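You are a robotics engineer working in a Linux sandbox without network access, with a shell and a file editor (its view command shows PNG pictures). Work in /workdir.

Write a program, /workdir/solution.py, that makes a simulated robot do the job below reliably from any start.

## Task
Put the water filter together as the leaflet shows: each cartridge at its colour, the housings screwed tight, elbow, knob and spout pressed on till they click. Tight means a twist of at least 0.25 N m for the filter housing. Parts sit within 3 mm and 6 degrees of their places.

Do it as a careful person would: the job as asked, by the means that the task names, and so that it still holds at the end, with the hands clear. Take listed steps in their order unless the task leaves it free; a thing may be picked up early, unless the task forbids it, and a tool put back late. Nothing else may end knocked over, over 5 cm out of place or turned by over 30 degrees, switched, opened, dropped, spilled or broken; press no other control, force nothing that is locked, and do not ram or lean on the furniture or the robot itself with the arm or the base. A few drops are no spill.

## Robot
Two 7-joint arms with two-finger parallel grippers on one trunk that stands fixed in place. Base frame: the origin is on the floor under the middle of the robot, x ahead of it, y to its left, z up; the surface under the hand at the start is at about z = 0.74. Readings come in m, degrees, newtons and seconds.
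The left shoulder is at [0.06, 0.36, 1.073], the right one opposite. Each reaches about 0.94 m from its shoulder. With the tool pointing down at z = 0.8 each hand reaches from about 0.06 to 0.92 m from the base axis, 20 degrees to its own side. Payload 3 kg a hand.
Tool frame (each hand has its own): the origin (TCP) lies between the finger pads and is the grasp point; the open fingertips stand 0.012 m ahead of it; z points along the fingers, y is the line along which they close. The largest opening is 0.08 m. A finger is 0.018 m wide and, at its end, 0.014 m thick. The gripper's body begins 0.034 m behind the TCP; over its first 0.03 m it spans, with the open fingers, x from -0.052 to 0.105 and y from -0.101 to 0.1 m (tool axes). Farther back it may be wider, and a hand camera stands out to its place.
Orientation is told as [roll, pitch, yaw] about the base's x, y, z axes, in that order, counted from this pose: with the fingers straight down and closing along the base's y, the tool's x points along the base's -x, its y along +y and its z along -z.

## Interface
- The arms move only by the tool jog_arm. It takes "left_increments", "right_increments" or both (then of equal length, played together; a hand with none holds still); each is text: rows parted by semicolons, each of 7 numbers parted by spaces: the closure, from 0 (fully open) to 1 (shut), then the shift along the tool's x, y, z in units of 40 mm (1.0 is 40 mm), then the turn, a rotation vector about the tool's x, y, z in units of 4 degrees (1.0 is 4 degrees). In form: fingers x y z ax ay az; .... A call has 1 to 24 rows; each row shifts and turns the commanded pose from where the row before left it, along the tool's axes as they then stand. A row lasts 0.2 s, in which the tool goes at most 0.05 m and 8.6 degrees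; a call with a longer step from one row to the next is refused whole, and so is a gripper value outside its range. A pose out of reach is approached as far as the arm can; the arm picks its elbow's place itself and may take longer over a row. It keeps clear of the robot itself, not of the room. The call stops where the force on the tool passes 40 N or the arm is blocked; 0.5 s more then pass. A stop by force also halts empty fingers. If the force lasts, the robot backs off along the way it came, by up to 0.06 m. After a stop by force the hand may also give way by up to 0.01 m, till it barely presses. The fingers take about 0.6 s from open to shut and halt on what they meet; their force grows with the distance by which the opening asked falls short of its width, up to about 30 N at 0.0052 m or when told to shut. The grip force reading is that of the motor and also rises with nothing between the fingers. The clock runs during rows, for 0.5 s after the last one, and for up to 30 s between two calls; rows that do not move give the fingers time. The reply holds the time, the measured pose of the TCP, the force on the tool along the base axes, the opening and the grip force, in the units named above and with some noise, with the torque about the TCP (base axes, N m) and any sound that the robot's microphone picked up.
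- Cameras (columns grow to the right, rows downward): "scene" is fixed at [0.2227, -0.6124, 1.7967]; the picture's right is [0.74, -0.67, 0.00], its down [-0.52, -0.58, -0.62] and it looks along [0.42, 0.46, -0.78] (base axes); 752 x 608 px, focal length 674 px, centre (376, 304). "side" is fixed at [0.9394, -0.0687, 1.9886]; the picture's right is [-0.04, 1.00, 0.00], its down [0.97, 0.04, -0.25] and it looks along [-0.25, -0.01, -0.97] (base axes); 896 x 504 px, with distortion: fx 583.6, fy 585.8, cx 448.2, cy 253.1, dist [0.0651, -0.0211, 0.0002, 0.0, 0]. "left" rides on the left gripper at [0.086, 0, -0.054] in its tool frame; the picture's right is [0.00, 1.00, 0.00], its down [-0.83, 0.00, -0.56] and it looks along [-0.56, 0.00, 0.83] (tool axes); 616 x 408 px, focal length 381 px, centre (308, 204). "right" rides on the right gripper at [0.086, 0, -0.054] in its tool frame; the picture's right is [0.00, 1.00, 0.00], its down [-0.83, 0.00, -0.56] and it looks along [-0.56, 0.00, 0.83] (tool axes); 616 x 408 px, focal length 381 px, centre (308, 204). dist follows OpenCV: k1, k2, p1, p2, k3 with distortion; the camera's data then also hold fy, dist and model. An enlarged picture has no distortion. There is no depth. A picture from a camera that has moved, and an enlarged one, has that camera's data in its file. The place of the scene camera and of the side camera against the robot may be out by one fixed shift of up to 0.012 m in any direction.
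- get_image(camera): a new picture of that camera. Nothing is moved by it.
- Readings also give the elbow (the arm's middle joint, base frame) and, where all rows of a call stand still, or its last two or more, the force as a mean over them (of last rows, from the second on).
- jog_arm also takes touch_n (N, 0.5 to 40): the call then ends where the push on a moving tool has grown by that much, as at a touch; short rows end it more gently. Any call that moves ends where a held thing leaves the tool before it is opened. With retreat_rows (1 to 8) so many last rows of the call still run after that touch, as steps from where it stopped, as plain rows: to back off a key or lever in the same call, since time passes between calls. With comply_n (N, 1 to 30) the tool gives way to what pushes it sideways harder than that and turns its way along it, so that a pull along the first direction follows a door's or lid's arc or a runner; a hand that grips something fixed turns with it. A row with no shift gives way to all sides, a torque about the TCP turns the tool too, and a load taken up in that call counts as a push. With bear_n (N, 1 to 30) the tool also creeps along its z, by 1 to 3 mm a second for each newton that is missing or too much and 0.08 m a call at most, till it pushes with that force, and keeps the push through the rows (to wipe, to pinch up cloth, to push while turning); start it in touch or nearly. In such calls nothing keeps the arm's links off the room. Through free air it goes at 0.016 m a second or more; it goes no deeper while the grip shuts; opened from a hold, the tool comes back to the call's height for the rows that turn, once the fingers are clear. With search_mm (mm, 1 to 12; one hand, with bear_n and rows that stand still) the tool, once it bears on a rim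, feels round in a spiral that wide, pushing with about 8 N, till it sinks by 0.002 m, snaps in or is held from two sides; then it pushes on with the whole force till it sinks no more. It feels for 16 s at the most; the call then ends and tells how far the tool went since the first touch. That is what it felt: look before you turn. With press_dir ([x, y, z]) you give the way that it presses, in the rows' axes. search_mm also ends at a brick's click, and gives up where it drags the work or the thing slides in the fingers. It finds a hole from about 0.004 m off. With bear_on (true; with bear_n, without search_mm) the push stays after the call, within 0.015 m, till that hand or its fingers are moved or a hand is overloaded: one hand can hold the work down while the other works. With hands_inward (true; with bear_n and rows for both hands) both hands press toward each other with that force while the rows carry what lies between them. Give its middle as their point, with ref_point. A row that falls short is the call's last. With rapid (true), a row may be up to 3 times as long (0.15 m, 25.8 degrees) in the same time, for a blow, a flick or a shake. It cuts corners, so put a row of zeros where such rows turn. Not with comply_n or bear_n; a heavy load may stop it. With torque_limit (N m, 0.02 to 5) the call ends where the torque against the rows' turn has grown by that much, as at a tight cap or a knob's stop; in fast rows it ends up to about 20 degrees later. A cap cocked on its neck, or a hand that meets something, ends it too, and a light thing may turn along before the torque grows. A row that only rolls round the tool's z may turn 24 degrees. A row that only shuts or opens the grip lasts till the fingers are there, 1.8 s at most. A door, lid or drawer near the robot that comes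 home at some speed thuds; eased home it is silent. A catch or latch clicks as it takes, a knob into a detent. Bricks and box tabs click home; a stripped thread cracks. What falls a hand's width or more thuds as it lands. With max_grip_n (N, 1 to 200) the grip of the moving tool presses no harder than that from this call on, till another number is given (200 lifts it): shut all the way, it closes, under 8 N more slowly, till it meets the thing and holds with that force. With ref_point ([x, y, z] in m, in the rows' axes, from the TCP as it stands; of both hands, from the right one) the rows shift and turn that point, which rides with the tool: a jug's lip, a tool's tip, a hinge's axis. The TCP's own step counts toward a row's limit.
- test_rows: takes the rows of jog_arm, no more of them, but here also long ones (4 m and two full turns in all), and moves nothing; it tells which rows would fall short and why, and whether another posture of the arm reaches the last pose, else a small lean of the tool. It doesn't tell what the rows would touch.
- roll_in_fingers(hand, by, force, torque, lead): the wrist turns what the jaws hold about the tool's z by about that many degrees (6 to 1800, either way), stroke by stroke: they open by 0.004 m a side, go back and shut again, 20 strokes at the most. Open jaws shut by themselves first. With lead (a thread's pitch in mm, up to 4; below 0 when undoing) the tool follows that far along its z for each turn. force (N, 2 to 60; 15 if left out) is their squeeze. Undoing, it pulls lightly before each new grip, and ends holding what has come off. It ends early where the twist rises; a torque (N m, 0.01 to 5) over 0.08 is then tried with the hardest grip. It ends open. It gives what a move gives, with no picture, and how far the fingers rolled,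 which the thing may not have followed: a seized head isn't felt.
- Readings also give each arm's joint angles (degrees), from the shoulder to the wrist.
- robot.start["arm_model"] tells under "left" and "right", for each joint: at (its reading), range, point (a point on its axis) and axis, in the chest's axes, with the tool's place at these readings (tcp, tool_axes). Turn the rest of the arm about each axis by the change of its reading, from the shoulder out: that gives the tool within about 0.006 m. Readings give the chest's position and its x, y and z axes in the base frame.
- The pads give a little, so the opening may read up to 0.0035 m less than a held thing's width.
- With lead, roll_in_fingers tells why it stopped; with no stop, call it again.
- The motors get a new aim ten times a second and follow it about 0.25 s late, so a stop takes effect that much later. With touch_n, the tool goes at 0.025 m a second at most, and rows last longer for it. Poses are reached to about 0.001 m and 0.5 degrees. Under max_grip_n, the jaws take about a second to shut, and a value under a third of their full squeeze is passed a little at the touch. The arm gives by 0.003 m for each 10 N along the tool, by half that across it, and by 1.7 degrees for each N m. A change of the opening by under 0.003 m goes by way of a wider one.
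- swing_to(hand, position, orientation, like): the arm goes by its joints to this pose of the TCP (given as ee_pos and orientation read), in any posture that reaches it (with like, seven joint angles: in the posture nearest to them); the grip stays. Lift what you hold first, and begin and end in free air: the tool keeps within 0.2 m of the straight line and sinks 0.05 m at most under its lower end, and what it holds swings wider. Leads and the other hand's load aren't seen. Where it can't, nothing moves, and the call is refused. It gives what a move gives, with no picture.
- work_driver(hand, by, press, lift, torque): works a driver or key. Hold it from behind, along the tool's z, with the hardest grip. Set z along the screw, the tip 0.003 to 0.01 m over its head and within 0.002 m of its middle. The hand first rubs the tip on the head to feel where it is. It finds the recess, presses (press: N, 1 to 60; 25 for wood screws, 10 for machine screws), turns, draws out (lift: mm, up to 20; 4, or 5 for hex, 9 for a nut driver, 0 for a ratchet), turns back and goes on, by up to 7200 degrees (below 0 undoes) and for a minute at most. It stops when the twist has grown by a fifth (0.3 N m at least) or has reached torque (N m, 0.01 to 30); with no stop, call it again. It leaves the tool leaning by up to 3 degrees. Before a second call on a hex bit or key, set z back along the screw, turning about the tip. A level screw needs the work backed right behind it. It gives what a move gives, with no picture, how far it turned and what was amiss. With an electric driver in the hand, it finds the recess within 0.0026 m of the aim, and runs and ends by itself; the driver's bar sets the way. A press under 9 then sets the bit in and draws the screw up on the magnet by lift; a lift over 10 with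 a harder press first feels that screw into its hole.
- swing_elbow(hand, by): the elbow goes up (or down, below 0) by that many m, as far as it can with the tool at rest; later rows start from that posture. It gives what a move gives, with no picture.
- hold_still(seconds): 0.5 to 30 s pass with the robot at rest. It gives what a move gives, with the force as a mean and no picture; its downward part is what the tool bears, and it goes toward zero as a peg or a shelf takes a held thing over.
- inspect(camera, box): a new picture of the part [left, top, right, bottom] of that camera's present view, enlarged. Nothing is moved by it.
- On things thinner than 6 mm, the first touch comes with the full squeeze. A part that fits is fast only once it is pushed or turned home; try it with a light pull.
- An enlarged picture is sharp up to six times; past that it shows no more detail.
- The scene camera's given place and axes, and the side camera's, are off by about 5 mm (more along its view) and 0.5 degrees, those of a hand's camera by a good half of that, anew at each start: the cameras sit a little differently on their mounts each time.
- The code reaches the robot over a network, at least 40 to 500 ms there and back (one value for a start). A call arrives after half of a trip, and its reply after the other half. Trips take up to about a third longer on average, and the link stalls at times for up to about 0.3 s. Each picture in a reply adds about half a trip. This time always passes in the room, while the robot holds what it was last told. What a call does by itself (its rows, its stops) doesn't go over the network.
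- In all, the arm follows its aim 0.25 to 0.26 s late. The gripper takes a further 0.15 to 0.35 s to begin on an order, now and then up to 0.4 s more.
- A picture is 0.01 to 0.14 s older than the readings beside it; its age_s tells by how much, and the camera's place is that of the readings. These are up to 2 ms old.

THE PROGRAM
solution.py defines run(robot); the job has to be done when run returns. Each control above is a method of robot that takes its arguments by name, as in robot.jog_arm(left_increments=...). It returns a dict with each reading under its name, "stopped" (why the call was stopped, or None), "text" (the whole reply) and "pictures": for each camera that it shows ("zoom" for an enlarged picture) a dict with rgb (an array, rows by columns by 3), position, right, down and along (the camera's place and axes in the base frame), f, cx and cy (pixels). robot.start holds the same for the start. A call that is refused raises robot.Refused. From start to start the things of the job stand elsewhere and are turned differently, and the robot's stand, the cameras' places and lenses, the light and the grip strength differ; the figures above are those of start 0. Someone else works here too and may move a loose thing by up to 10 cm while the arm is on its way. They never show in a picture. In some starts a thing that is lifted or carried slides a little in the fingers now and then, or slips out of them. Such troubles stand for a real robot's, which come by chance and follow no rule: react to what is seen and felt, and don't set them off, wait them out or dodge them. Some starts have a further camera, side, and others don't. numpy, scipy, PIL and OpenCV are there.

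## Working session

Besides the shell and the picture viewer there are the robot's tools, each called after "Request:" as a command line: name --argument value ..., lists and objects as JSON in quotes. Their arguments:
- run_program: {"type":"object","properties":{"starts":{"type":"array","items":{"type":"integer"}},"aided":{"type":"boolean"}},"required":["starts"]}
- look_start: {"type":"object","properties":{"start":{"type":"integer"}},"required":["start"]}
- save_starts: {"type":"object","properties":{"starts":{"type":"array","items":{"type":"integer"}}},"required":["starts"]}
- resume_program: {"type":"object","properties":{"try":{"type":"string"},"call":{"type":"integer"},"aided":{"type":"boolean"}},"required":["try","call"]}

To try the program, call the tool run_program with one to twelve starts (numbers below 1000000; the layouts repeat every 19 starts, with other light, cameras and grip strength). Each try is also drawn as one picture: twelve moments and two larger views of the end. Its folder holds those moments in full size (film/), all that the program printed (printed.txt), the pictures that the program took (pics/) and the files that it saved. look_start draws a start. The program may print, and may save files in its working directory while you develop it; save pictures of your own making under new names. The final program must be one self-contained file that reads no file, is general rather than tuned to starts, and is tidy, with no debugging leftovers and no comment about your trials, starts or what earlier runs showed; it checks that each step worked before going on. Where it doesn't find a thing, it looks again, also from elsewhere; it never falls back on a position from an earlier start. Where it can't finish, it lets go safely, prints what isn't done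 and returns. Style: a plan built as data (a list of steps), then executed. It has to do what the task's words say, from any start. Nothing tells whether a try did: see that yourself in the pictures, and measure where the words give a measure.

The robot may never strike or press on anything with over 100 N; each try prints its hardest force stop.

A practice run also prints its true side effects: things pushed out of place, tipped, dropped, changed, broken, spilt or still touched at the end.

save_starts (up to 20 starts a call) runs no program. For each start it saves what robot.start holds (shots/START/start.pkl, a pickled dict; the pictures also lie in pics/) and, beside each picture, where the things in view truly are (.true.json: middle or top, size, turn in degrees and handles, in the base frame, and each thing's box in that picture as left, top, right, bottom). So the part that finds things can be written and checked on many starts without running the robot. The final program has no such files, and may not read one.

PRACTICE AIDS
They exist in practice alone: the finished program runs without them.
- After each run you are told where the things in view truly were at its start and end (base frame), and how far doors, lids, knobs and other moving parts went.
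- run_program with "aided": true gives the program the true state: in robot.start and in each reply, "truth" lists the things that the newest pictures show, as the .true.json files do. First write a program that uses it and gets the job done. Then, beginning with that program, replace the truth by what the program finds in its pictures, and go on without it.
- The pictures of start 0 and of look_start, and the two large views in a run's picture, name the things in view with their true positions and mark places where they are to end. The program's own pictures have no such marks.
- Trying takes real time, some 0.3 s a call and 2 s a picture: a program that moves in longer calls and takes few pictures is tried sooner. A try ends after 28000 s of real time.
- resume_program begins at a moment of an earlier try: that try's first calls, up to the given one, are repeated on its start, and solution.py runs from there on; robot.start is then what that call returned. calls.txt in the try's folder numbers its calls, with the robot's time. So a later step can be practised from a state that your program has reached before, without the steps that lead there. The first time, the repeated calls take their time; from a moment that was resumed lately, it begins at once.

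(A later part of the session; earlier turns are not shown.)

```bash
cd /workdir; cat src/60_scene.py src/70_planner.py
```

```text
# --------------------------------------------------------------------------------------- the scene

CONVINCING = 0.29


@dataclass(eq=False)
class Thing:
    shape: Shape
    pose: np.ndarray = None
    step: Step = None
    last_seen: np.ndarray = None
    fast: bool = False

    @property
    def middle(self):
        return placed(self.pose, self.shape.middle)


class Scene:
    """What is known of the table.  A thing's pose is None while it is missing; a part at home has its step."""

    def __init__(self):
        self.base, self.leaflet = Thing(BASE), Thing(LEAFLET)
        self.boards = {1: Thing(CARTRIDGE_BOARD), -1: Thing(HOUSING_BOARD)}
        order = [HOUSING, *CARTRIDGES.values(), RING, KNOB, ELBOW, STRAINER, SPOUT]
        self.parts = [Thing(shape) for shape in sorted((step.shape for step in PLAN), key=order.index)]
        self.room = Solids(boxes=[block((0, 2000), (-2000, 2000), (0, TABLE / MM))])
        self.beyond, self.table = Solids(), TABLE

    def solids(self, *without):
        things = [self.base, self.leaflet, *self.boards.values(), *self.parts]
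        return sum((thing.shape.solids.at(thing.pose) for thing in things
                    if thing.pose is not None and thing not in without), self.room)

    def loose(self, shape=None):
        return [part for part in self.parts if not part.step and part.pose is not None and shape in (None, part.shape)]

    def missing(self, shape=None):
        return [part for part in self.parts if part.pose is None and shape in (None, part.shape)]

    def seat(self, step, height, facing=0):
        return self.base.pose @ frame(np.array([*step.spot, height]) * MM) @ turn(Z, facing)

    def misfit(self, part, step):
        """How far the part's middle is from the axis of the step's seat (mm), its lean, and its underside's height."""
        offset = inverse(self.seat(step, 0)) @ part.pose
        return norm(placed(offset, part.shape.middle * Z)[:2]) / MM, tilt(offset), offset[2, 3] / MM

    def on_seat(self, part, step):
        """Whether the part is on the step's seat and faces the right way."""
        shift, lean, height = self.misfit(part, step)
        askew = 0 if step.facing is None else wrapped(heading(inverse(self.base.pose) @ part.pose) - step.facing)
        return part.shape is step.shape and shift < 4.5 and lean < 6 and height < step.seated and abs(askew) < 4.5

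    def seated(self, step):
        """The part that is on the step's seat, if any."""
        for part in self.loose(step.shape):
            if self.on_seat(part, step) and (part.fast or step.finish != "click"):
                part.step = step
        return next((part for part in self.parts if part.step is step), None)

    def ways_to_sit(self, step, part=None):
        """Poses in which a part may come to rest on the step's seat: home, high or hooked."""
        if part:
            facings = [heading(inverse(self.base.pose) @ part.pose)]
        else:
            facings = [0] if step.facing is None else all_round(30)
        level = [self.seat(step, height, facing) for height in {step.home, step.let_go} for facing in facings]
        hooked = [self.seat(step, step.rim - drop, facing) @ turn(Y, lean)
                  for drop, lean in ((0, 3), (6, 22), (13, 12)) for facing in all_round(45)]
        return level + hooked * (step.shape is RING)

    def lose(self, part):
        part.last_seen, part.pose, part.step = part.middle, None, None

    def shift_base(self, pose):
        """Sets the base down flat on the table at the pose, and with it the parts that it bears."""
        pose = frame([*pose[:2, 3], self.table]) @ turn(Z, heading(pose))
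        for part in self.parts:
            if part.step:
                part.pose = pose @ inverse(self.base.pose) @ part.pose
        self.base.pose = pose

    def settled(self, shape, pose):
        """The pose, set exactly upright on the surface under it if it nearly is."""
        floors = self.table + np.array([0, BOARD, PEDESTAL] + [DECK] * (shape not in (HOUSING, KNOB))) * MM
        floor = floors[np.abs(floors - pose[2, 3]).argmin()]
        if tilt(pose) > 6 or abs(floor - pose[2, 3]) > 3 * MM:
            return pose
        return frame([*pose[:2, 3], floor]) @ turn(Z, heading(pose))

    def steadied(self, part, pose, views):
        """The pose, refitted as standing on the surface under it if it nearly does."""
        upright = self.settled(part.shape, pose)
        if upright is pose:
            return pose
        return fit(part.shape, upright, views, NEAR[1:] + FINE, ((2, 2, 0.1), (0.1, 0.1, 5)), self.solids(part))

    def find_base(self, views):
        found = ranked(BASE, Chart(views).candidates(BASE, Solids(), 4), views, Solids(), ((10, 10, 2), (0.5, 0.5, 5)))
        if not found or found[0][0] < CONVINCING:
            return False
        self.shift_base(found[0][1])
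        return True

    def find_furniture(self, views):
        """The leaflet behind the base, the walls by it, the laden side table, and the board on either side."""
        guesses = self.base.pose @ frame(grid([0.17, 0.18], np.arange(-0.06, 0.061, 0.012), [0]))
        self.leaflet.pose = ranked(LEAFLET, guesses, views, self.solids(self.leaflet), ((10, 10, 1), (0.3, 0.3, 2)))[0][1]
        self.room += Solids(boxes=[block((195, 400), (-900, 900), (0, 900), self.leaflet.pose),
                                   block((-700, 400), (640, 900), (0, 900), self.base.pose),
                                   block((-400, 400), (-1200, -660), (0, 120), self.base.pose)])
        self.beyond = Solids(boxes=[block((-900, 900), (-1400, -630), (-50, 300), self.base.pose)])
        chart = Chart(views)
        for side, board in self.boards.items():
            other_side = Solids(boxes=[block((-900, 900), (0, -2000 * side), (-50, 300), self.base.pose)])
            guesses = chart.candidates(board.shape, other_side + self.beyond, 3)
            found = ranked(board.shape, guesses, views, self.solids(board), ((8, 8, 1), (0.2, 0.2, 4)))
            board.pose = found[0][1] if found and found[0][0] > CONVINCING else None

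    def best_twin(self, part, pose, views):
        twins = [pose @ twin for twin in part.shape.twins if tilt(pose @ twin) < 135]
        return ranked(part.shape, twins, views, self.solids(part), (3, 10), NEAR)[:1]

    def find_parts(self, views):
        """Searches the views for every missing part."""
        chart = Chart(views)
        for shape in dict.fromkeys(part.shape for part in self.missing()):
            missing = self.missing(shape)
            guesses = chart.candidates(shape, self.solids() + self.beyond, len(missing) + 3)
            for score, pose in ranked(shape, guesses, views, self.solids()):
                if missing and score > CONVINCING - 0.05 and self.plausible(shape, pose):
                    for score, pose in self.best_twin(missing[0], pose, views):
                        if score > CONVINCING:
                            missing.pop(0).pose = self.settled(shape, pose)

    def find_on_seats(self, views):
        """Searches the seats for every missing part."""
        for step in PLAN:
            missing = self.missing(step.shape)
            if missing:
                score, pose = likeliest(step.shape, self.ways_to_sit(step), views, self.solids(), (2.5, 3))
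                if score > 1.3 * CONVINCING and self.plausible(step.shape, pose):
                    missing[0].pose = self.settled(step.shape, pose)

    def plausible(self, shape, pose):
        """Whether the shape rests on something there, and in nothing."""
        distances = self.solids().distance(placed(pose, shape.skin[:, :3]))
        alone = all(norm(placed(pose, shape.middle) - part.middle) > 0.015 for part in self.loose())
        return alone and distances.min() < 6 * MM and np.mean(distances < -3.5 * MM) < 0.08

    def review(self, views):
        """Forgets the place of every loose part that the views should show there and do not; tells if there was one."""
        loose = self.loose()
        for part in loose:
            screens = self.solids(part)
            showing = [view for view in views if view.shows(placed(part.pose, part.shape.skin[:, :3]), screens).mean() > 0.7
                       and norm(origin(view.camera) - part.middle) < 0.65]
            if showing:
                score, pose = ranked(part.shape, [part.pose], showing, screens, (2, 3), NEAR)[0]
                if score < 0.55 * CONVINCING:
                    self.lose(part)
        return loose != self.loose()

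    def take_stock(self, views):
        self.review(views)
        if views:
            self.find_parts(views)
            self.find_on_seats(views)


# ---------------------------------------------------------------------------------------- planning

SPARE_OPENING = 0.012
STAND_OFF = 0.045
REGRASP_COST = 3.5


def backed(tool, distance):
    return tool @ frame([0, 0, -distance])


def crowding(gap, least, ample):
    """A cost that starts where a gap is less than ample and is infinite where it is less than least."""
    return np.where(gap < least, np.inf, np.clip((ample - gap) / (ample - least), 0, 1) ** 2)


@cache
def grasp_table(shape):
    """All grasps of a shape by pinch and lean (rows) and azimuth (columns), their widths and own costs."""
    grasps, costs = [], []
    for pinch in shape.pinches:
        tools = pinch.grasps()
        fingers, spread = finger_balls(pinch.width * MM), finger_balls(pinch.width * MM + SPARE_OPENING)
        allowed = np.isin(LEANS, pinch.leans)[:, None] & np.isin(AZIMUTHS, pinch.azimuths)
        cost = np.where(allowed, pinch.cost + 0.6 * (LEANS[:, None] / 60) ** 2, np.inf)
        cost = cost + np.where(gaps(shape.solids, tools, fingers) < -1.5 * MM, np.inf, 0)
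        for distance in 0, 0.015, 0.03, STAND_OFF:
            cost += 0.25 * crowding(gaps(shape.solids, backed(tools, distance), spread), 2 * MM, 5 * MM)
            cost += 0.25 * crowding(gaps(shape.solids, backed(tools, distance), PALM), 3 * MM, 8 * MM)
        grasps.append(tools)
        costs.append(cost)
    widths = np.repeat([pinch.width * MM for pinch in shape.pinches], len(LEANS))
    return np.concatenate(grasps), widths, np.concatenate(costs)


def blindness(grasps):
    """From 0 to 1: how far the hand's camera fails to see the upright part's foot, or sees it only end on."""
    camera = grasps @ CAMERA_MOUNT
    foot = origin(inverse(camera))
    outside = ramp(np.abs(foot[..., 1]) / np.maximum(foot[..., 2], MM), 0.4, 0.55)
    return np.maximum(outside, ramp(angle(origin(camera), Z), 22, 10))


def aiming_cost(grasps):
    """High where the camera would look away from the seat, or where an unseen foot hangs far from the fingers."""
    looking_up = ramp(angle((grasps @ CAMERA_MOUNT)[..., :3, 2], -Z), 66, 76)
    return 9 * np.maximum(looking_up, blindness(grasps) * np.interp(grasps[..., 2, 3], [0.025, 0.06], [0.25, 1]))


@dataclass(eq=False)
class Site:
    """A place where a part may be put: what it costs to reach it there, and from there on, for each turn of it."""
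    pose: np.ndarray
    onward: np.ndarray
    step: Step = None
    final: bool = False
    access: np.ndarray = None

    def options(self):
        return np.array([np.roll(self.access, -index, -1) for index in range(len(AZIMUTHS))])


@dataclass
class Leg:
    """One pick and place."""
    cost: float
    arm: Arm
    start: np.ndarray
    grasp: np.ndarray
    width: float
    site: Site
    facing: float


class Planner:
    """Chooses hands, grasps and stopping places, so that hand and forearm keep clear of the scene."""

    def __init__(self, scene, arms):
        self.scene, self.arms = scene, arms
        self.failed = []

    def room_cost(self, tools, widths, obstacles):
        """How cramped the hand is at the poses, on its way in and on its way up."""
        costs = np.zeros(len(tools))
        for way, opened in ((np.eye(4), False), (frame([0, 0, -0.02]), False), (frame([0, 0, -STAND_OFF]), True)):
            for rise in (0, 0.03, 0.07) if way[2, 3] != -0.02 else (0,):
                for width in np.unique(widths):
                    left = np.flatnonzero(np.isfinite(costs) & (widths == width))
                    poses = moved(tools[left] @ way, rise * Z)
                    fingers = finger_balls(FULL_OPENING if opened else width + SPARE_OPENING)
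                    costs[left] = np.maximum(costs[left], crowding(gaps(obstacles, poses, fingers), 0.5 * MM, 7 * MM)
                                             + 2 * crowding(gaps(obstacles, poses, PALM), 4 * MM, 20 * MM))
        return costs

    def arm_cost(self, arm, tools, obstacles):
        joints, reached = arm.linkage.solve(tools)
        cost = 0.5 * arm.linkage.strain(joints) + crowding(arm.linkage.forearm_gap(joints, obstacles), 0, 0.04)
        cost += 1.5 * np.clip(-arm.side * tools[:, 1, 3] - 0.05, 0, None)
        for other, tool in self.failed:
            if other is arm:
                alike = (np.degrees(norm(turn_vector(tools @ inverse(tool)))) < 18) & (norm(origin(tools - tool)) < 0.02)
                cost += 1.5 * alike
        return np.where(reached, cost, np.inf), joints

    def access(self, shape, pose, obstacles, wanted=True):
        """For each arm and grasp, the cost of having the hand on a part at the pose."""
        grasps, widths, own = grasp_table(shape)
        costs = np.full((len(self.arms),) + own.shape, np.inf)
        rows, columns = np.nonzero(np.isfinite(own).any(1, keepdims=True) & np.ones(own.shape, bool) & wanted)
        tools = pose @ grasps[rows, columns]
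        room = np.where(tools[:, 2, 2] < 0.1, 0, np.inf)
        room[room == 0] = self.room_cost(tools[room == 0], widths[rows][room == 0], obstacles)
        for cost, arm in zip(costs, self.arms):
            fits = np.isfinite(room) & (norm(placed(tools, [0, 0, -0.3]) - arm.linkage.shoulder) < 0.9)
            if fits.any():
                cost[rows[fits], columns[fits]] = room[fits] + self.arm_cost(arm, tools[fits], obstacles)[0]
        return costs

    def free_spots(self, part, around):
        """Two spots on the bare table, roomy and near the given point."""
        spots = grid(np.arange(0.42, self.scene.base.pose[0, 3] - 0.11, 0.02), np.arange(-0.5, 0.51, 0.02), [0.0])
        spots[:, 2] = self.scene.table
        things = self.scene.solids(part)
        things = Solids(things.rods, things.boxes[1:])
        room = things.distance(spots[:, None] + np.array([0.005, 0.04, 0.09])[:, None] * Z, 0.14).min(1)
        rating = np.where(room > 0.05, room - 0.25 * norm(spots[:, :2] - around), -np.inf)
        for _ in range(2):
            if np.isfinite(rating.max()):
                best = spots[rating.argmax()]
                rating[norm(spots - best) < 0.12] = -np.inf
                yield best

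    @staticmethod
    def on_spot(shape, attitude, spot):
        under = np.append(placed(attitude, shape.middle)[:2], placed(attitude, shape.skin[:, :3])[:, 2].min())
        return moved(attitude, spot - under)

    def table_sites(self, part, around):
        """Sites on free spots: upright if the part can stand, and lying as it lies but facing other ways."""
        for number, spot in enumerate(self.free_spots(part, around)):
            if part.shape.stands:
                yield Site(frame(spot), np.zeros(len(AZIMUTHS)))
            if tilt(part.pose) > 45 and number == 0:
                axis = part.pose[:3, 2]
                level = spin(np.radians(90 - tilt(part.pose)) * unit(np.cross(Z, axis))) @ frame(axes=part.pose[:3, :3])
                for bearing in 135, 180, 225:
                    pose = turn(Z, bearing - np.degrees(np.arctan2(axis[1], axis[0]))) @ level
                    yield Site(self.on_spot(part.shape, pose, spot), np.where(AZIMUTHS == 0, 1.0, np.inf))

    def goal_site(self, step):
        facing = np.zeros(len(AZIMUTHS)) if step.facing is None else np.where(AZIMUTHS == step.facing % 360, 0, np.inf)
        return Site(self.scene.seat(step, step.let_go), facing, step, final=True)

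    def first_leg(self, part, goals, stops=(), without=()):
        """The first leg of the cheapest way to bring the part to one of the goals, by way of stops if need be."""
        shape, obstacles = part.shape, self.scene.solids(part, *without)
        grasps, widths, own = grasp_table(shape)
        starts = [part.pose]
        if shape in CARTRIDGES.values() and tilt(part.pose) > 30:
            starts.append(part.pose @ shape.upside_down)
        picks = own + np.array([self.access(shape, start, obstacles, np.isfinite(own))
                                + 30 * np.maximum(norm((origin(start @ grasps) - part.middle)[..., :2]) - 0.015, 0)
                                for start in starts])
        if not np.isfinite(picks).any():
            return None
        sites, leg, stops = list(goals), None, iter(stops)
        for regrasps in range(4):
            for site in sites:
                if site.access is None:
                    site.access = self.access(shape, site.pose, obstacles)
                    site.access += aiming_cost(grasps) if site.step else 0.3 * blindness(grasps)
            ahead = np.array([site.options() for site in sites])
            if regrasps == 0:
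                values = np.array([site.onward for site in sites])
            else:
                entry = np.array([site.onward for site in sites])
                stopping = entry + REGRASP_COST + (ahead + own + held).min((2, 3, 4))
                values = np.where(np.array([site.final for site in sites])[:, None], entry, stopping)
            totals = (ahead + values[..., None, None, None]).reshape((-1,) + ahead.shape[2:])
            held = totals.min(0)
            start, arm, row, column = np.unravel_index((picks + held).argmin(), picks.shape)
            cost = (picks + held).min()
            if np.isfinite(cost):
                site, facing = divmod(totals[:, arm, row, column].argmin(), len(AZIMUTHS))
                leg = Leg(cost, self.arms[arm], starts[start], grasps[row, column], widths[row], sites[site], AZIMUTHS[facing])
                if cost < picks.min() + (regrasps + 1) * REGRASP_COST + 1:
                    break
            sites += list(stops)
        return leg

    def handiest(self, arm, poses, short=3 * MM):
        """Of these poses for the arm's load, the one to which the hand can best bring it as it now holds it."""
        tools, obstacles = moved(poses, short * Z) @ inverse(arm.hold), self.scene.solids(arm.load)
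        costs = self.room_cost(tools, np.full(len(tools), arm.opening), obstacles) + self.arm_cost(arm, tools, obstacles)[0]
        if not np.isfinite(costs).any():
            raise Trouble(f"the {arm.load.shape.name} sits awkwardly in the fingers")
        return poses[(costs + apart(tools, arm.tool)[1] / 60).argmin()]

    def resting_place(self, arm):
        """A pose on a free spot of the table in which the arm can leave its load."""
        shape, spots = arm.load.shape, list(self.free_spots(arm.load, [0.5, 0.2 * arm.side]))
        attitudes = [frame(axes=rests[0, :3, :3]) for rests in shape.rests if tilt(rests[0]) > 85]
        poses = [self.on_spot(shape, turned, spot) for spot in spots for attitude in [np.eye(4)] * shape.stands + attitudes
                 for turned in turn(Z, all_round(20)) @ attitude]
        if not poses:
            raise Trouble("the table has no free spot")
        return self.handiest(arm, np.array(poses), short=8 * MM)

    def toward_seat(self, part, step, without=()):
        """A lying part that has to face a certain way may stop on its own seat, facing another and not pushed home."""
        stops = self.table_sites(part, [0.52, 0])
        if step.facing is not None and tilt(part.pose) > 30:
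            perch = replace(step, let_go=step.home + 9, finish="lay")
            stops = [Site(self.scene.seat(perch, perch.let_go), np.zeros(len(AZIMUTHS)), perch), *stops]
        return self.first_leg(part, [self.goal_site(step)], stops, without)

    def out_of_the_way(self, part):
        sites = list(self.table_sites(part, [0.44, 0.6 * part.pose[1, 3]]))
        for site in sites:
            site.final, site.onward = True, site.onward * REGRASP_COST
        return self.first_leg(part, sites) if sites else None

    def next_move(self, step):
        """The part to move next for the step, and its leg: the step's own part, or one that is in the way."""
        scene = self.scene
        seat = origin(scene.seat(step, step.home))
        own_parts = sorted(scene.loose(step.shape), key=lambda part: norm(part.middle - seat))
        for part in self.must_go_first(step):
            leg = self.out_of_the_way(part)
            if leg:
                return part, leg
        legs = []
        for part in own_parts:
            legs += [(part, leg) for leg in [self.toward_seat(part, step)] if leg]
            if legs and legs[-1][1].cost < 2:
                break
        if legs:
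            return min(legs, key=lambda pair: pair[1].cost)
        for part in own_parts:
            near = [other for other in scene.loose() if other is not part and
                    min(norm(other.middle - part.middle), norm(other.middle - seat)) < 0.17]
            for other in sorted(near, key=lambda other: norm(other.middle - part.middle)):
                if self.toward_seat(part, step, without=[other]):
                    leg = self.out_of_the_way(other)
                    if leg:
                        return other, leg
        return None

    def longest_stroke(self, part):
        """The arm, and its grasps on a seated housing's cap in clockwise order, for the longest turn in one go."""
        grasps, widths, own = grasp_table(part.shape)
        pose, obstacles, strokes = frame(origin(part.pose), self.scene.base.pose[:3, :3]), self.scene.solids(part), []
        for row in np.flatnonzero(np.abs(LEANS) <= 30):
            tools = pose @ grasps[row, ::-1]
            room = self.room_cost(tools, np.full(len(tools), widths[row]), obstacles)
            for arm in self.arms:
                cost, joints = self.arm_cost(arm, tools, obstacles)
                usable = room + cost < 2.5
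                linked = usable & np.roll(usable, -1) & (np.abs(np.roll(joints, -1, 0) - joints).max(1) < np.radians(25))
                for first in np.flatnonzero(linked & ~np.roll(linked, 1)):
                    run = (first + np.arange(np.roll(linked, -first).argmin() + 1)) % len(tools)
                    strokes.append((len(run) * (1 - abs(LEANS[row]) / 60) - (room + cost)[run].mean(), arm, grasps[row, ::-1][run]))
        if not strokes:
            raise Trouble("no hand can turn it")
        return max(strokes, key=lambda stroke: stroke[0])[1:]

    def must_go_first(self, step):
        """Loose parts that lie on the step's seat, or that could hardly be picked up once the step is done."""
        seated = step.shape.solids.at(self.scene.seat(step, step.home))
        column = Solids([rod((*step.spot, step.home), (*step.spot, 200), 32)]).at(self.scene.base.pose)
        for part in self.scene.loose():
            if part.shape is step.shape:
                continue
            gap = gaps(column, part.pose, part.shape.skin)
            if gap < 0.004:
                yield part
            elif gap < 0.1 and step.shape is not RING:
                own = grasp_table(part.shape)[2]
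                now, later = ((self.access(part.shape, part.pose, obstacles, np.isfinite(own)) + own).min()
                              for obstacles in (self.scene.solids(part), self.scene.solids(part) + seated))
                if later > now + 2:
                    yield part
```

```bash
cd /workdir; cat src/80_worker.py; cat dev/harness.py build.sh
```

```text
# ------------------------------------------------------------------------------ moving and looking

CRUISING = 0.155
CLEARANCE = 0.02
GENTLE = 0.012

# Where the left hand's camera stands and what it looks at, from the base; the right hand mirrors them.
OVERVIEWS = [((-0.30, 0.10, 0.45), (-0.02, 0.10)), ((-0.20, 0.25, 0.45), (0.05, 0.0))]
CLOSE_UPS = [((-0.22, 0.0, 0.18), (0, 0)), ((-0.11, 0.16, 0.25), (0, 0)), ((-0.08, 0.03, 0.30), (0, 0))]
ROUNDABOUT = [((-0.15, 0.10, 0.34), (0, 0)), ((-0.15, -0.10, 0.34), (0, 0)), ((-0.03, 0.03, 0.38), (0, 0))]
SURVEYS = [[((-0.10, 0.12, 0.45), (0.02, 0.40)), ((-0.10, 0.33, 0.44), (0.10, 0.36)),
            ((-0.07, 0.44, 0.42), (0.06, 0.15)), ((-0.42, 0.32, 0.44), (-0.18, 0.33))],
           [((-0.05, 0.05, 0.36), (0.08, 0.05)), ((-0.02, 0.22, 0.36), (0.14, 0.25)), ((-0.02, 0.45, 0.36), (0.14, 0.45)),
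            ((-0.25, 0.48, 0.36), (-0.10, 0.48)), ((-0.25, 0.25, 0.36), (-0.10, 0.25)), ((-0.33, 0.08, 0.36), (-0.22, 0.05))]]


class Worker:
    """The robot's two arms and what they know: carries hands about and takes pictures."""

    def __init__(self, robot):
        self.robot, readings = robot, dict(robot.start)
        self.arms = [Arm(robot, name, readings) for name in ("left", "right")]
        self.scene = Scene()
        self.planner = Planner(self.scene, self.arms)

    def check(self, arm, stopped, what):
        """Raises Trouble if the load is gone or the move was stopped."""
        if arm.load:
            arm.load.pose = arm.tool @ arm.hold
            if arm.opening < 0.004:
                raise Trouble(f"the {arm.load.shape.name} slipped out")
        if stopped:
            raise Trouble(f"{what}: {stopped}")

    def hover(self, arm, goal):
        """Brings the hand over the goal: up, then across by its joints, high enough to clear all that is known."""
        for other in self.arms:
            if other is not arm and apart(other.tool, other.home)[0] > 0.1 and goal is not arm.home:
                self.park(other)
        postures = np.array([arm.joints, arm.linkage.solve(goal[None])[0][0]])
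        cloud, obstacles, ends, courses = arm.cloud(), self.scene.solids(arm.load), np.array([arm.tool, goal]), []
        hanging = (rotated(ends, cloud[:, :3])[..., 2] - cloud[:, 3]).min()
        for height in TABLE + CRUISING - hanging + np.arange(0, 0.2, 0.03):
            ends[:, 2, 3] = np.maximum(ends[:, 2, 3], height)
            postures, reached = arm.linkage.solve(ends, postures)
            course = arm.linkage.forward(np.linspace(*postures, 24))[0]
            clear = gaps(obstacles, course, cloud)
            courses.append((min(clear.min(), CLEARANCE), -height, np.where(reached[:, None, None], ends, course[[0, -1]]), postures[1]))
            if clear.min() >= min(CLEARANCE, 0.8 * clear[0], 0.8 * clear[-1]):
                break
        _, _, (over_here, over_there), posture = max(courses, key=lambda option: option[:2])
        if apart(arm.tool, over_here)[0] > 0.008:
            self.check(arm, arm.go(over_here, 0.03), "rising")
        self.check(arm, arm.swing(over_there, posture), "crossing")

    def travel(self, arm, goal):
        self.hover(arm, goal)
        if apart(arm.tool, goal)[0] > 0.003:
            self.check(arm, arm.go(goal, GENTLE, rest=2), "coming down")

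    def park(self, arm):
        self.hover(arm, arm.home)

    def look(self, arm, points=None):
        """A view from the hand, enlarged round the points if any are given."""
        if points is None:
            return View(self.robot.get_image(camera=arm.name)["pictures"][arm.name], arm)
        lens = self.robot.start["pictures"][arm.name]
        size = np.array(lens["rgb"].shape[1::-1])
        local = placed(inverse(arm.tool @ arm.mount @ arm.lens), points)
        pixels = np.clip(local[:, :2] / np.maximum(local[:, 2:], 0.01) * lens["f"] + [lens["cx"], lens["cy"]], 0, size)
        half = size / 2 * np.clip(((np.ptp(pixels, axis=0) + 40) / size).max(), 1 / 4, 1)
        middle = np.clip((pixels.min(0) + pixels.max(0)) / 2, half, size - half)
        box = np.round([*(middle - half), *(middle + half)]).tolist()
        return View(self.robot.inspect(camera=arm.name, box=box)["pictures"]["zoom"], arm)

    def close_view(self, arm, shape, poses):
        return self.look(arm, placed(np.array(poses), shape.skin[:, :3]).reshape(-1, 3))

    def step_aside(self, arm, tool):
        """Hovers beside the pose, for a view from another side."""
        aside = tool[:3, 1] * np.sign(dot(tool[:3, 1], arm.linkage.shoulder - origin(tool)))
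        self.hover(arm, moved(tool, 0.06 * aside * [1, 1, 0]))

    def view_from(self, arm, eye, target):
        """A view of the target from the eye, or from as near to it as the hand can safely get."""
        shifts = np.linspace(0, 0.2, 21)[:, None] * unit((arm.linkage.shoulder - eye) * [1, 1, 0])
        eyes = eye + np.vstack([shifts, shifts + 0.05 * Z, shifts + 0.1 * Z])
        along = unit(target - eyes)
        right = unit(np.cross(Z, along))
        tools = frame(eyes, np.stack([right, np.cross(along, right), along], -1)) @ inverse(arm.mount)
        obstacles = self.scene.solids(arm.load)
        usable = (self.planner.arm_cost(arm, tools, obstacles)[0] < 1.5) & (gaps(obstacles, tools, arm.cloud()) > 0.035)
        if not usable.any():
            return []
        self.travel(arm, tools[usable.argmax()])
        return [self.look(arm)]

    def views_from(self, arm, centre, stations):
        mirror = np.array([1, arm.side, 1])
        return [view for eye, target in stations
                for view in self.view_from(arm, centre + mirror * eye, centre + mirror * [*target, 0.02])]

    def find_base(self, arms):
        """Looks over the table in front of the robot till the base is seen."""
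        ahead, views = np.array([0.72, 0, TABLE]), []
        for station in OVERVIEWS:
            for arm in arms:
                views += self.views_from(arm, ahead, [station])
                if views and self.scene.find_base(views):
                    return views
        raise Trouble("the base is not to be seen")

    def get_ready(self):
        """Finds the base, fits both cameras' mounts to it, and finds all else."""
        scene = self.scene
        for arm in self.arms:
            arm.grip(FULL_OPENING)
            self.park(arm)
        self.arms[0].wait(1)
        for arm in self.arms:
            arm.mount = inverse(arm.tool) @ self.look(arm).mount
        self.find_base(self.arms)
        close, wide = [], []
        for arm in self.arms:
            views = self.views_from(arm, origin(scene.base.pose), OVERVIEWS[:1] + CLOSE_UPS)
            close += views
            wide += [views[0], views[-1], *self.views_from(arm, origin(scene.base.pose), SURVEYS[0])]
        pose = fit(BASE, scene.base.pose, close, (8, 6, 5, 4) + NEAR + FINE[-2:], (10, (0.1, 0.1, 5)), Solids(),
                   calibrate=self.arms)
        scene.table = pose[2, 3]
        scene.shift_base(pose)
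        scene.find_furniture(wide)
        scene.find_parts(wide)
        self.search()
        return True

    def look_for_lost(self):
        """Looks round every place where a part has just gone missing."""
        scene = self.scene
        for part in scene.missing():
            if part.pose is None and part.last_seen is not None:
                spot, part.last_seen = np.append(part.last_seen[:2], TABLE), None
                arm = max(self.arms, key=lambda arm: arm.side * spot[1])
                views = self.views_from(arm, spot, ROUNDABOUT)
                if norm(spot - origin(scene.base.pose)) < 0.2:
                    self.see_base(views, 3)
                scene.take_stock(views)

    def search(self, shape=None):
        """Looks all over the table, from ever more places, while a part (of the shape, if one is given) is missing."""
        scene = self.scene
        for stations in SURVEYS[::-1]:
            if scene.missing(shape):
                scene.take_stock([view for arm in self.arms for view in
                                  self.views_from(arm, origin(scene.base.pose), OVERVIEWS[:1] + CLOSE_UPS[-1:] + stations)])

    def see_base(self, views, slack):
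        """Refits the base, which may have slid by about the slack (mm).  Tells whether it is there."""
        scene = self.scene
        screens = scene.solids(scene.base)
        pose = fit(BASE, scene.base.pose, views, WIDE[1:] + FINE if slack > 2 else NEAR[1:] + FINE,
                   ((slack, slack, 0.05), (0.02, 0.02, 0.5 * slack)), screens)
        if support(BASE, pose, views, screens, whole=False) < 0.3:
            return False
        scene.shift_base(pose)
        return True

# ================= DEV HARNESS =================
import time as _t, pickle as _pk, traceback as _tb, os as _os, builtins as _bi
_f=open('log.txt','a')
def print(*a):
    _bi.print(*a,file=_f,flush=True)
    if a and not str(a[0]).startswith((' ','#')): _bi.print(*a)
np.set_printoptions(precision=1,suppress=True,linewidth=200)
NAMES={'housing':'filter housing','blue cartridge':'mineral cartridge','black cartridge':'carbon cartridge','white cartridge':'sediment cartridge','ring':'sealing ring','knob':'tap knob','elbow':'inlet elbow','strainer':'thimble strainer','spout':'swivel spout','base':'water filter base'}
LIMIT=1200; TROUBLES=4
class Proxy:
    def __init__(s,r): s.r=r; s.start=r.start; s.Refused=r.Refused; s.n=0; s.truth=r.start.get('truth'); s.tape=[]; s.t0=_t.time(); s.npic=0; s.troubles=0
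    def __getattr__(s,name):
        f=getattr(s.r,name)
        def call(**k):
            if _t.time()-s.t0>LIMIT or s.troubles>TROUBLES: raise RuntimeError('harness limit')
            s.n+=1
            try: r=f(**k)
            except s.r.Refused as e:
                print('  ',s.n,name,'REFUSED',e,k); s.n-=1; raise
            if r.get('truth') is not None: s.truth=r['truth']
            s.tape.append((name,k,r))
            h=k.get('hand') or k.get('camera') or ('left' if 'left_increments' in k else 'right' if 'right_increments' in k else s.h); s.h=h
            if name in('get_image','inspect'): s.npic+=1; print('  ',s.n,name,h,k.get('box',''),'pic',s.npic); return r
            rows=k.get(h+'_increments'); o={a:b for a,b in k.items() if 'increments' not in a and a not in('hand','position','orientation','like')}
            extra=[l for l in r['text'].split('\n') if not l.startswith(('left_','right_','chest','time','stops so','left joints','right joints','truth'))]
            print('  ',s.n,f"t{r['time']:.0f}",name[:5],h[0],(rows.count(';')+1,rows[:4]) if rows else '',o or '',np.array(r[h+'_ee_pos'])*1e3,r[h+'_orientation'],'F',r.get(h+'_mean force',r[h+'_wrist_force']),'M',r[h+'_moment'],'w',r[h+'_grip_width'],[e.replace('the force on the tool changed by as much as was asked','TOUCH')[:110] for e in extra] or '')
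            return r
        return call
def _err(P,th):
    if not P.truth or th.pose is None: return ''
    T=[t for t in P.truth if t['name']==NAMES[th.shape.name]]
    if not T: return 'notruth'
    t=min(T,key=lambda t:norm(th.middle-t['centre'])); return f"err {(th.middle-t['centre'])*1e3} tilt {tilt(th.pose):.1f}/{t.get('tilt')} hd {heading(th.pose):.0f}/{t.get('yaw')}"
def _wrap(cls,name,after=None,before=None):
    f=getattr(cls,name)
    def g(self,*a,**k):
        if before: before(self,*a,**k)
        r=f(self,*a,**k)
        if after: after(self,r,*a,**k)
        return r
    setattr(cls,name,g)
def _sup(self,th,views,**k): return f"sup {support(th.shape,th.pose,views,self.scene.solids(th),**k):.2f}"
_wrap(Fitter,'watch',lambda s,r,arm,part,*a,**k:print('# watch',part.shape.name,origin(part.pose)*1e3,_err(s.robot,part)))
def _b(s,arm,view): s._h=arm.hold
def _a(s,r,arm,view):
    p=view.tool@arm.hold; q=view.tool@s._h
    print('# load',arm.load.shape.name,'dtool',(origin(arm.hold)-origin(s._h))*1e3,np.degrees(turn_vector(arm.hold@inverse(s._h))),f'sup {support(arm.load.shape,p,[view],s.scene.solids(arm.load),whole=False):.2f}',_err(s.robot,arm.load))
_wrap(Fitter,'see_load',_a,_b)
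def _b(s,*a): s._p=s.scene.base.pose
_wrap(Fitter,'see_base',lambda s,r,views,*a:print('# base',r,(origin(s.scene.base.pose)-origin(s._p))*1e3,f'{heading(s.scene.base.pose):.2f}',_sup(s,s.scene.base,views,whole=False),_err(s.robot,s.scene.base)),_b)
def _leg(s,part,leg):
    G,W,O=grasp_table(part.shape); r,c=np.argwhere(np.abs(G-leg.grasp).max((2,3))<1e-9)[0]
    pk=leg.start@leg.grasp; pt=leg.site.pose@turn(Z,leg.facing)@leg.grasp
    print(f"# LEG {part.shape.name} {part.middle*1e3} tilt {tilt(part.pose):.0f} -> {'home' if leg.site.final and leg.site.step else 'seat' if leg.site.step else origin(leg.site.pose)*1e3} {leg.arm.name} p{r//len(LEANS)} a{LEANS[r%len(LEANS)]} t{180-tilt(pk):.0f} r{lean_and_roll(pk)[1]:.0f}/{lean_and_roll(pt)[1]:.0f} c{leg.cost:.1f}")
_wrap(Fitter,'carry',lambda s,r,part,leg:print('# carried',part.shape.name,leg.site.step and (np.array(s.scene.misfit(part,leg.site.step)),s.scene.on_seat(part,leg.site.step))),_leg)
_wrap(Fitter,'get_ready',lambda s,r:[print('# found',p.shape.name,None if p.pose is None else p.middle*1e3) for p in s.scene.parts]+[print('# lens',origin(a.lens)*1e3,np.degrees(turn_vector(a.lens)),origin(a.mount)*1e3) for a in s.arms])
def _state(s):
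    sc=s.scene; ix=lambda st:None if st is None else PLAN.index(st)
    return dict(base=sc.base.pose,leaflet=sc.leaflet.pose,boards={k:b.pose for k,b in sc.boards.items()},parts=[(p.pose,ix(p.step),p.last_seen) for p in sc.parts],fast=[p.fast for p in sc.parts],room=(sc.room.rods,sc.room.boxes),beyond=(sc.beyond.rods,sc.beyond.boxes),
                arms=[dict(closure=a.closure,mount=a.mount,lens=a.lens) for a in s.arms],readings={k:v for k,v in s.arms[0].readings.items() if k!='pictures'},n=s.robot.n)
def _ck(s,step):
    i=PLAN.index(step); print(f'# STEP {i} {step.name} at call {s.robot.n} real {_t.time()-s.robot.t0:.0f}s cpu {_t.process_time():.0f}s')
    if 'start0' not in dir(s): s.start0=1; _pk.dump({k:v for k,v in s.robot.start.items()},open('start.pkl','wb'))
    _pk.dump(_state(s),open(f'state{i}.pkl','wb'))

def _att(s,name,action):
    try: return action()
    except (Trouble,s.robot.Refused) as t:
        s.robot.troubles+=1; print(f"{name[:12]}..{name[-12:]}: {str(t).replace('the force on the tool changed by as much as was asked','TOUCH').split(';')[0][:100]}")
Fitter.attempt=_att
EVENTS=[]
def _events(name):
    f=getattr(Fitter,name)
    def g(s,*a,**k):
        ix=lambda p:None if p is None else s.scene.parts.index(p)
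        e=dict(kind=name,before=_state(s),hold=[(ix(x.load),x.hold) for x in s.arms],part=next((ix(x) for x in a if isinstance(x,Thing)),None)); EVENTS.append(e)
        try: return f(s,*a,**k)
        finally: e.update(after=_state(s),hold2=[(ix(x.load),x.hold) for x in s.arms],truth=s.robot.truth)
    setattr(Fitter,name,g)
for _n in('watch','see_load','see_base','look_back','look_for_lost'): _events(_n)
_run=run
def run(robot):
    P=Proxy(robot)
    if RESUME:
        D=_pk.load(open(f'/workdir/runs/{RESUME[0]}/state{RESUME[1]}.pkl','rb')); S=_pk.load(open(f'/workdir/runs/{RESUME[0]}/start.pkl','rb'))
        P.start=dict(S,**D['readings']); P.n=D['n']
        def ready(s):
            sc=s.scene; sc.base.pose=D['base']; sc.table=D['base'][2,3]; sc.leaflet.pose=D['leaflet']; sc.room=Solids(*D['room']); sc.beyond=Solids(*D['beyond'])
            for k,b in sc.boards.items(): b.pose=D['boards'][k]
            for p,(q,i,l) in zip(sc.parts,D['parts']): p.pose,p.step,p.last_seen=q,None if i is None else PLAN[i],l
            for a,d in zip(s.arms,D['arms']): a.__dict__.update(d); a.linkage=Linkage(S['arm_model'][a.name],np.array(S['chest position']))
            return True
        Fitter.get_ready=ready
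    per=Fitter.persist
    def persist(s,name,action,tries):
        step=next((x for x in PLAN if x.name==name),None)
        if step:
            if (RESUME and PLAN.index(step)<RESUME[1]) or (STEPS and PLAN.index(step) not in STEPS): return True
            if STEPS and PLAN.index(step)>8 and 8 not in STEPS and not hasattr(s,'ghost'):
                s.ghost=1
                for i,x in enumerate(PLAN):
                    if i in (6,7,8,10,11) and i not in STEPS: s.scene.room+=x.shape.solids.at(s.scene.seat(x,x.home,x.facing or 0))
            _ck(s,step)
        return per(s,name,action,tries)
    Fitter.persist=persist
    try: _run(P)
    except Exception: print('CRASH',_tb.format_exc()[-(500 if 'harness limit' not in _tb.format_exc() else 28):])
    print(f'# END real {_t.time()-P.t0:.0f}s cpu {_t.process_time():.0f}s pics {P.npic}')
    _pk.dump((P.start,P.tape),open('tape.pkl','wb')); _pk.dump((P.n-len(P.tape),EVENTS),open('events.pkl','wb'))
#!/bin/bash
# build.sh [RESUME] [STEPS]
cd /workdir; cat src/*.py > solution.py
if [ "$1" != final ]; then echo "RESUME=${1:-None}; STEPS=${2:-None}" >> solution.py; cat dev/harness.py >> solution.py; fi
python -c "import ast;ast.parse(open('/workdir/solution.py').read())"
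```

```bash
cd /workdir; cat src/85_fitter.py
```

```text
# -------------------------------------------------------------------------------------- the skills

SIGHTING = 24
TIGHT = 0.42
PITCH = 3 * MM
CAP_OPENING = 0.068
GROPING = [rotated(turn(Z, bearing), radius * MM * X) for radius, step in ((1.1, 60), (2.2, 40)) for bearing in all_round(step)]


def centred(hold, grasp):
    """The part's pose in the tool's frame once the closing pads have squared it up between them."""
    error = hold @ grasp
    return frame(origin(error) * [1, 0, 1]) @ spin(turn_vector(error) * Y) @ inverse(grasp)


class Fitter(Worker):
    """Picks parts up, puts them on their seats and finishes them there."""

    def watch(self, arm, part, views=(), guesses=()):
        """Takes a close view of a part that rests, and refits it.  Raises Trouble if it is not there."""
        scene, guesses = self.scene, [part.pose, *guesses]
        views = [*views, self.close_view(arm, part.shape, guesses)]
        score, pose = likeliest(part.shape, guesses, views, scene.solids(part), (2.5, 3))
        if score < 0.7 * CONVINCING:
            scene.lose(part)
            raise Trouble(f"the {part.shape.name} is not where it was")
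        part.pose = scene.steadied(part, pose, views)

    def see_load(self, arm, view):
        """Refits the load's pose in the fingers, in which it may have slid down or swivelled."""
        shape, screens, options = arm.load.shape, self.scene.solids(arm.load), []
        slight = [(0, 0, NEAR[2:], 1.15)] + [(*change, NEAR[1:], 1) for change in grid([-5, -2.5, 0, 2.5], [-5, 0, 5])]
        gross = [(*change, WIDE[1:], 0.7) for change in grid([-7, 0, 7, 15], [-22, -10, 0, 10, 22])]
        for slide, swivel, reaches, trust in slight + gross * int(blindness(inverse(arm.hold)) < 0.6):
            slack = ((5, 0.4, 5), (1, 10, 2)) if trust < 1 else ((0.7, 0.3, 1.2), (0.6, 2, 1.5))
            guess = moved(view.tool, -slide * MM * Z) @ turn(Y, swivel) @ arm.hold
            pose = fit(shape, guess, [view], reaches + FINE, slack, screens, view.tool)
            if trust > 1 or gaps(shape.solids.at(pose), view.tool, pad_points(arm.opening)) < 1.5 * MM:
                options.append((trust * evidence(shape, pose, [view], screens) - 4 * (trust < 1), pose))
        arm.hold = inverse(view.tool) @ max(options, key=lambda option: option[0])[1]
        self.check(arm, None, "looking")

    def reach_for(self, arm, tool, opening):
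        """From the stand-off, brings the fingers round a part."""
        way = tool[:3, 2]
        arm.closure = 1 - min(opening / FULL_OPENING, 1)
        arm.go(backed(tool, STAND_OFF - 0.005), rest=2)
        touched = arm.go(backed(tool, 0.011), touch_n=8) or arm.steer(tool, way, touch_n=8)
        if dot(origin(tool) - origin(arm.tool), way) > 0.003:
            raise Trouble(f"reaching: {touched}")

    def approach(self, part, leg):
        """Brings the hand to its stand-off and sees the part from two sides on the way."""
        arm, part.pose = leg.arm, leg.start
        stand_off = backed(part.pose @ leg.grasp, STAND_OFF)
        arm.closure = 0
        self.step_aside(arm, stand_off)
        if self.scene.review([self.look(arm)]):
            raise Trouble("things have been moved")
        views = [self.close_view(arm, part.shape, [part.pose])]
        self.travel(arm, stand_off)
        self.watch(arm, part, views)
        shift, swivel = apart(part.pose @ leg.grasp, leg.start @ leg.grasp)
        if shift > 0.008 or swivel > 12:
            raise Trouble(f"the {part.shape.name} lies otherwise than planned")

    def pick(self, part, leg):
        arm, tool = leg.arm, part.pose @ leg.grasp
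        self.reach_for(arm, tool, leg.width + SPARE_OPENING)
        arm.grip(0, max_grip_n=200)
        if abs(arm.opening - leg.width) > 0.004:
            raise Trouble(f"the fingers closed to {arm.opening:.3f} m on the {part.shape.name}")
        arm.load, arm.hold, arm.heard = part, centred(inverse(arm.tool) @ part.pose, leg.grasp), ""
        part.step, part.fast = None, False
        if arm.shift(0.03 * Z, touch_n=15) and arm.opening > 0.004:
            arm.go(tool, GENTLE, touch_n=20)
            arm.load = None
            raise Trouble(f"the {part.shape.name} does not come up")
        self.check(arm, None, "lifting")

    def sight(self, arm, step):
        """Takes one close view of the load's foot and the seat, and refits both."""
        skin = arm.load.shape.skin[:, :3]
        mouth = placed(self.scene.seat(step, step.rim), grid(*[[-0.024, 0.024]] * 2, [0]))
        view = self.look(arm, np.vstack([mouth, placed(arm.tool @ arm.hold, skin[skin[:, 2] < 0.05])]))
        self.see_load(arm, view)
        self.see_base([view], 1.5)

    def present(self, arm, step, facing):
        """Brings the load upright over the seat, near enough to take aim.  Returns the way that it faces."""
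        scene, facings = self.scene, all_round(10) if step.facing is None else np.zeros(1)
        self.hover(arm, scene.seat(step, step.rim + SIGHTING, facing) @ inverse(arm.hold))
        view = self.look(arm)
        self.see_load(arm, view)
        if not self.see_base([view], 5):
            self.find_base([other for other in self.arms if other is not arm])
        seat = self.planner.handiest(arm, scene.seat(step, step.let_go, facing + facings))
        facing = heading(inverse(scene.base.pose) @ seat)
        self.travel(arm, scene.seat(step, step.rim + SIGHTING, facing) @ inverse(arm.hold))
        return facing

    def feel_in(self, arm, step, aim):
        """Lowers the load at the aim and, while it meets the rim, at points round it.  Tells whether it went in."""
        touched = arm.steer(aim, Z, origin(arm.hold), touch_n=4) or arm.shift(-6.5 * MM * Z, rest=1, touch_n=3)
        for offset in GROPING:
            self.check(arm, None, "lowering")
            if not touched or "snap" in arm.heard or self.scene.misfit(arm.load, step)[2] < step.rim - 3:
                return True
            caught = arm.go(moved(aim, offset + (arm.tool[2, 3] - aim[2, 3] + 2.5 * MM) * Z), rest=1, touch_n=7)
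            touched = not caught and arm.shift(-6 * MM * Z, rest=1, touch_n=3)
        return False

    def put_on_seat(self, arm, step, facing):
        """Aims the load at its seat, feels it past the rim and lowers it; if it does not go in straight, aims anew."""
        scene = self.scene
        for _ in range(3):
            facing = self.present(arm, step, facing)
            self.sight(arm, step)
            if self.feel_in(arm, step, scene.seat(step, step.rim + 2, facing) @ inverse(arm.hold)):
                if step.shape is RING:
                    self.sight(arm, step)
                _, lean, height = scene.misfit(arm.load, step)
                if lean < 7:
                    arm.shift(min(step.let_go - 1.5 - height, 0) * MM * Z, touch_n=4)
                    return self.check(arm, None, "lowering")
            self.check(arm, arm.shift(SIGHTING * MM * Z, touch_n=10), "drawing back")
        raise Trouble(f"the {step.shape.name} does not go onto its seat")

    def put_on_table(self, arm, pose):
        self.hover(arm, moved(pose, 0.02 * Z) @ inverse(arm.hold))
        self.see_load(arm, self.look(arm))
        self.travel(arm, moved(pose, 0.015 * Z) @ inverse(arm.hold))
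        arm.shift(-0.028 * Z, touch_n=3)
        self.check(arm, None, "setting down")

    def let_go(self, arm):
        """Opens the fingers and draws them back till the camera has the part in view."""
        arm.load = None
        arm.grip(min(arm.opening + SPARE_OPENING, FULL_OPENING))
        stopped = arm.go(backed(arm.tool, STAND_OFF), GENTLE)
        arm.closure = 0
        self.check(arm, stopped or arm.play([arm.tool], rest=2), "letting go")

    def carry(self, part, leg):
        """One leg: pick the part up, put it down, and see where it has come to rest."""
        arm, step = leg.arm, leg.site.step
        self.planner.failed.append((arm, leg.start @ leg.grasp))
        self.approach(part, leg)
        if step and self.scene.seated(step):
            return
        self.pick(part, leg)
        if step:
            self.put_on_seat(arm, step, leg.facing)
        else:
            self.put_on_table(arm, leg.site.pose @ turn(Z, leg.facing))
        if step and step.finish == "click":
            self.click(arm)
        self.let_go(arm)
        self.look_back(arm, part, step)
        self.planner.failed.pop()

    def look_back(self, arm, part, step=None):
        """Sees from two sides where a part that was just let go has come to rest."""
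        guesses = self.scene.ways_to_sit(step, part) if step else []
        views = [self.close_view(arm, part.shape, [part.pose, *guesses])]
        self.step_aside(arm, arm.tool)
        if step:
            self.see_base([*views, self.look(arm)], 1.5)
        self.watch(arm, part, views, guesses)

    def click(self, arm):
        """Presses the load down, harder each time, till it is heard to snap."""
        for force in 6, 12, 20:
            if "snap" not in arm.heard:
                arm.shift(-0.012 * Z, touch_n=force)
                self.check(arm, None, "pressing")
        arm.load.fast = arm.heard.rfind("snap") > arm.heard.rfind("pop")

    def twist(self, arm, centre, degrees, pace, **options):
        """Turns the hand clockwise round the upright axis through the centre, following the thread if it grips."""
        angles = np.linspace(0, degrees, int(np.ceil(abs(degrees) / pace)) + 1)[1:]
        drops = np.maximum(angles, 0)[:, None] / 360 * PITCH * Z
        return arm.play(moved(about(centre, turn(Z, -angles)) @ arm.tool, -drops), **options)

    def tighten(self, arm, centre):
        """Turns on with a firm grip, a little at a time.  Tells whether the twist came up to TIGHT."""
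        arm.grip(0, max_grip_n=20)
        torques = [0]
        while len(torques) < 5 or len(torques) < 14 and max(torques[-2:]) > 0.1:
            self.twist(arm, centre, 1.8 if torques[-1] < 1.3 * TIGHT else 0.6, 2)
            torques.append(arm.read("moment")[2])
            if sum(torques[-3:]) > 3 * TIGHT:
                return True
        return False

    def screw(self, part, step):
        """Screws a housing down in strokes, with a light grip that slips when it seats, and tightens it."""
        scene = self.scene
        arm, grasps = self.planner.longest_stroke(part)
        height, sweep = scene.misfit(part, step)[2], min(10 * (len(grasps) - 3), 300)
        self.hover(arm, backed(scene.seat(step, height) @ grasps[0], STAND_OFF))
        if not self.see_base([self.look(arm)], 3):
            self.find_base([arm])
        self.travel(arm, backed(scene.seat(step, height) @ grasps[0], STAND_OFF))
        self.reach_for(arm, scene.seat(step, height) @ grasps[0], CAP_OPENING)
        for _ in range(int(1500 / sweep) + 2):
            centre, start = origin(scene.seat(step, height)), arm.tool
            arm.grip(0, max_grip_n=8)
            stopped = self.twist(arm, centre, sweep, 20, rapid=True, torque_limit=0.12)
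            part.fast = (stopped or height < step.home + 0.1) and self.tighten(arm, centre)
            turned = (heading(start @ inverse(arm.tool)) + 10) % 360 - 10
            height = max(height - turned / 360 * PITCH / MM, step.home)
            if part.fast:
                break
            arm.grip(CAP_OPENING)
            self.twist(arm, centre, -max(turned, 1), 24, rapid=True)
            arm.steer(scene.seat(step, height) @ grasps[0], Z)
        part.pose = scene.seat(step, height)
        self.let_go(arm)
        self.look_back(arm, part, step)
        if not scene.on_seat(part, step):
            part.step = None
        return part.fast and part.step and scene.misfit(part, step)[2] < step.home + 2.5

    def advance(self, step):
        """Makes the step's next move.  Tells whether the step is done."""
        scene = self.scene
        self.look_for_lost()
        part = scene.seated(step)
        if part:
            return step.finish != "screw" or self.screw(part, step)
        if not scene.loose(step.shape):
            self.search(step.shape)
            if not scene.loose(step.shape):
                raise Trouble(f"no {step.shape.name} is to be seen")
            return False
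        move = self.planner.next_move(step)
        if not move:
            for part in scene.loose(step.shape):
                scene.lose(part)
            raise Trouble("no grasp reaches it where it was seen")
        self.carry(*move)
        return False

    def free_hand(self, arm):
        """Puts the hand's load, if it still has one, down on a free spot, and opens the fingers."""
        part = arm.load
        arm.wait(1)
        if part and arm.opening > 0.004:
            self.attempt("setting it aside", lambda: self.put_on_table(arm, self.planner.resting_place(arm)))
        self.let_go(arm)
        if part:
            self.scene.lose(part)

    def attempt(self, name, action):
        """The action's result, or None if it ran into trouble."""
        try:
            return action()
        except (Trouble, self.robot.Refused) as trouble:
            print(f"{name}: {trouble}")
            return None

    def persist(self, name, action, tries):
        """Repeats the action till it succeeds, and frees the hands after each mishap."""
        for _ in range(tries):
            if self.attempt(name, action):
                return True
            for arm in self.arms:
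                if arm.load or arm.closure:
                    self.attempt("freeing the hand", lambda: self.free_hand(arm))
        return False


def run(robot):
    fitter = Fitter(robot)
    to_do = list(PLAN)
    if fitter.persist("looking round", fitter.get_ready, tries=3):
        while to_do and fitter.persist(to_do[0].name, lambda: fitter.advance(to_do[0]), tries=14):
            to_do.pop(0)
    for arm in fitter.arms:
        fitter.attempt("parking", lambda: fitter.park(arm))
    print("Not done: " + "; ".join(step.name for step in to_do) if to_do else "The water filter is put together.")
```

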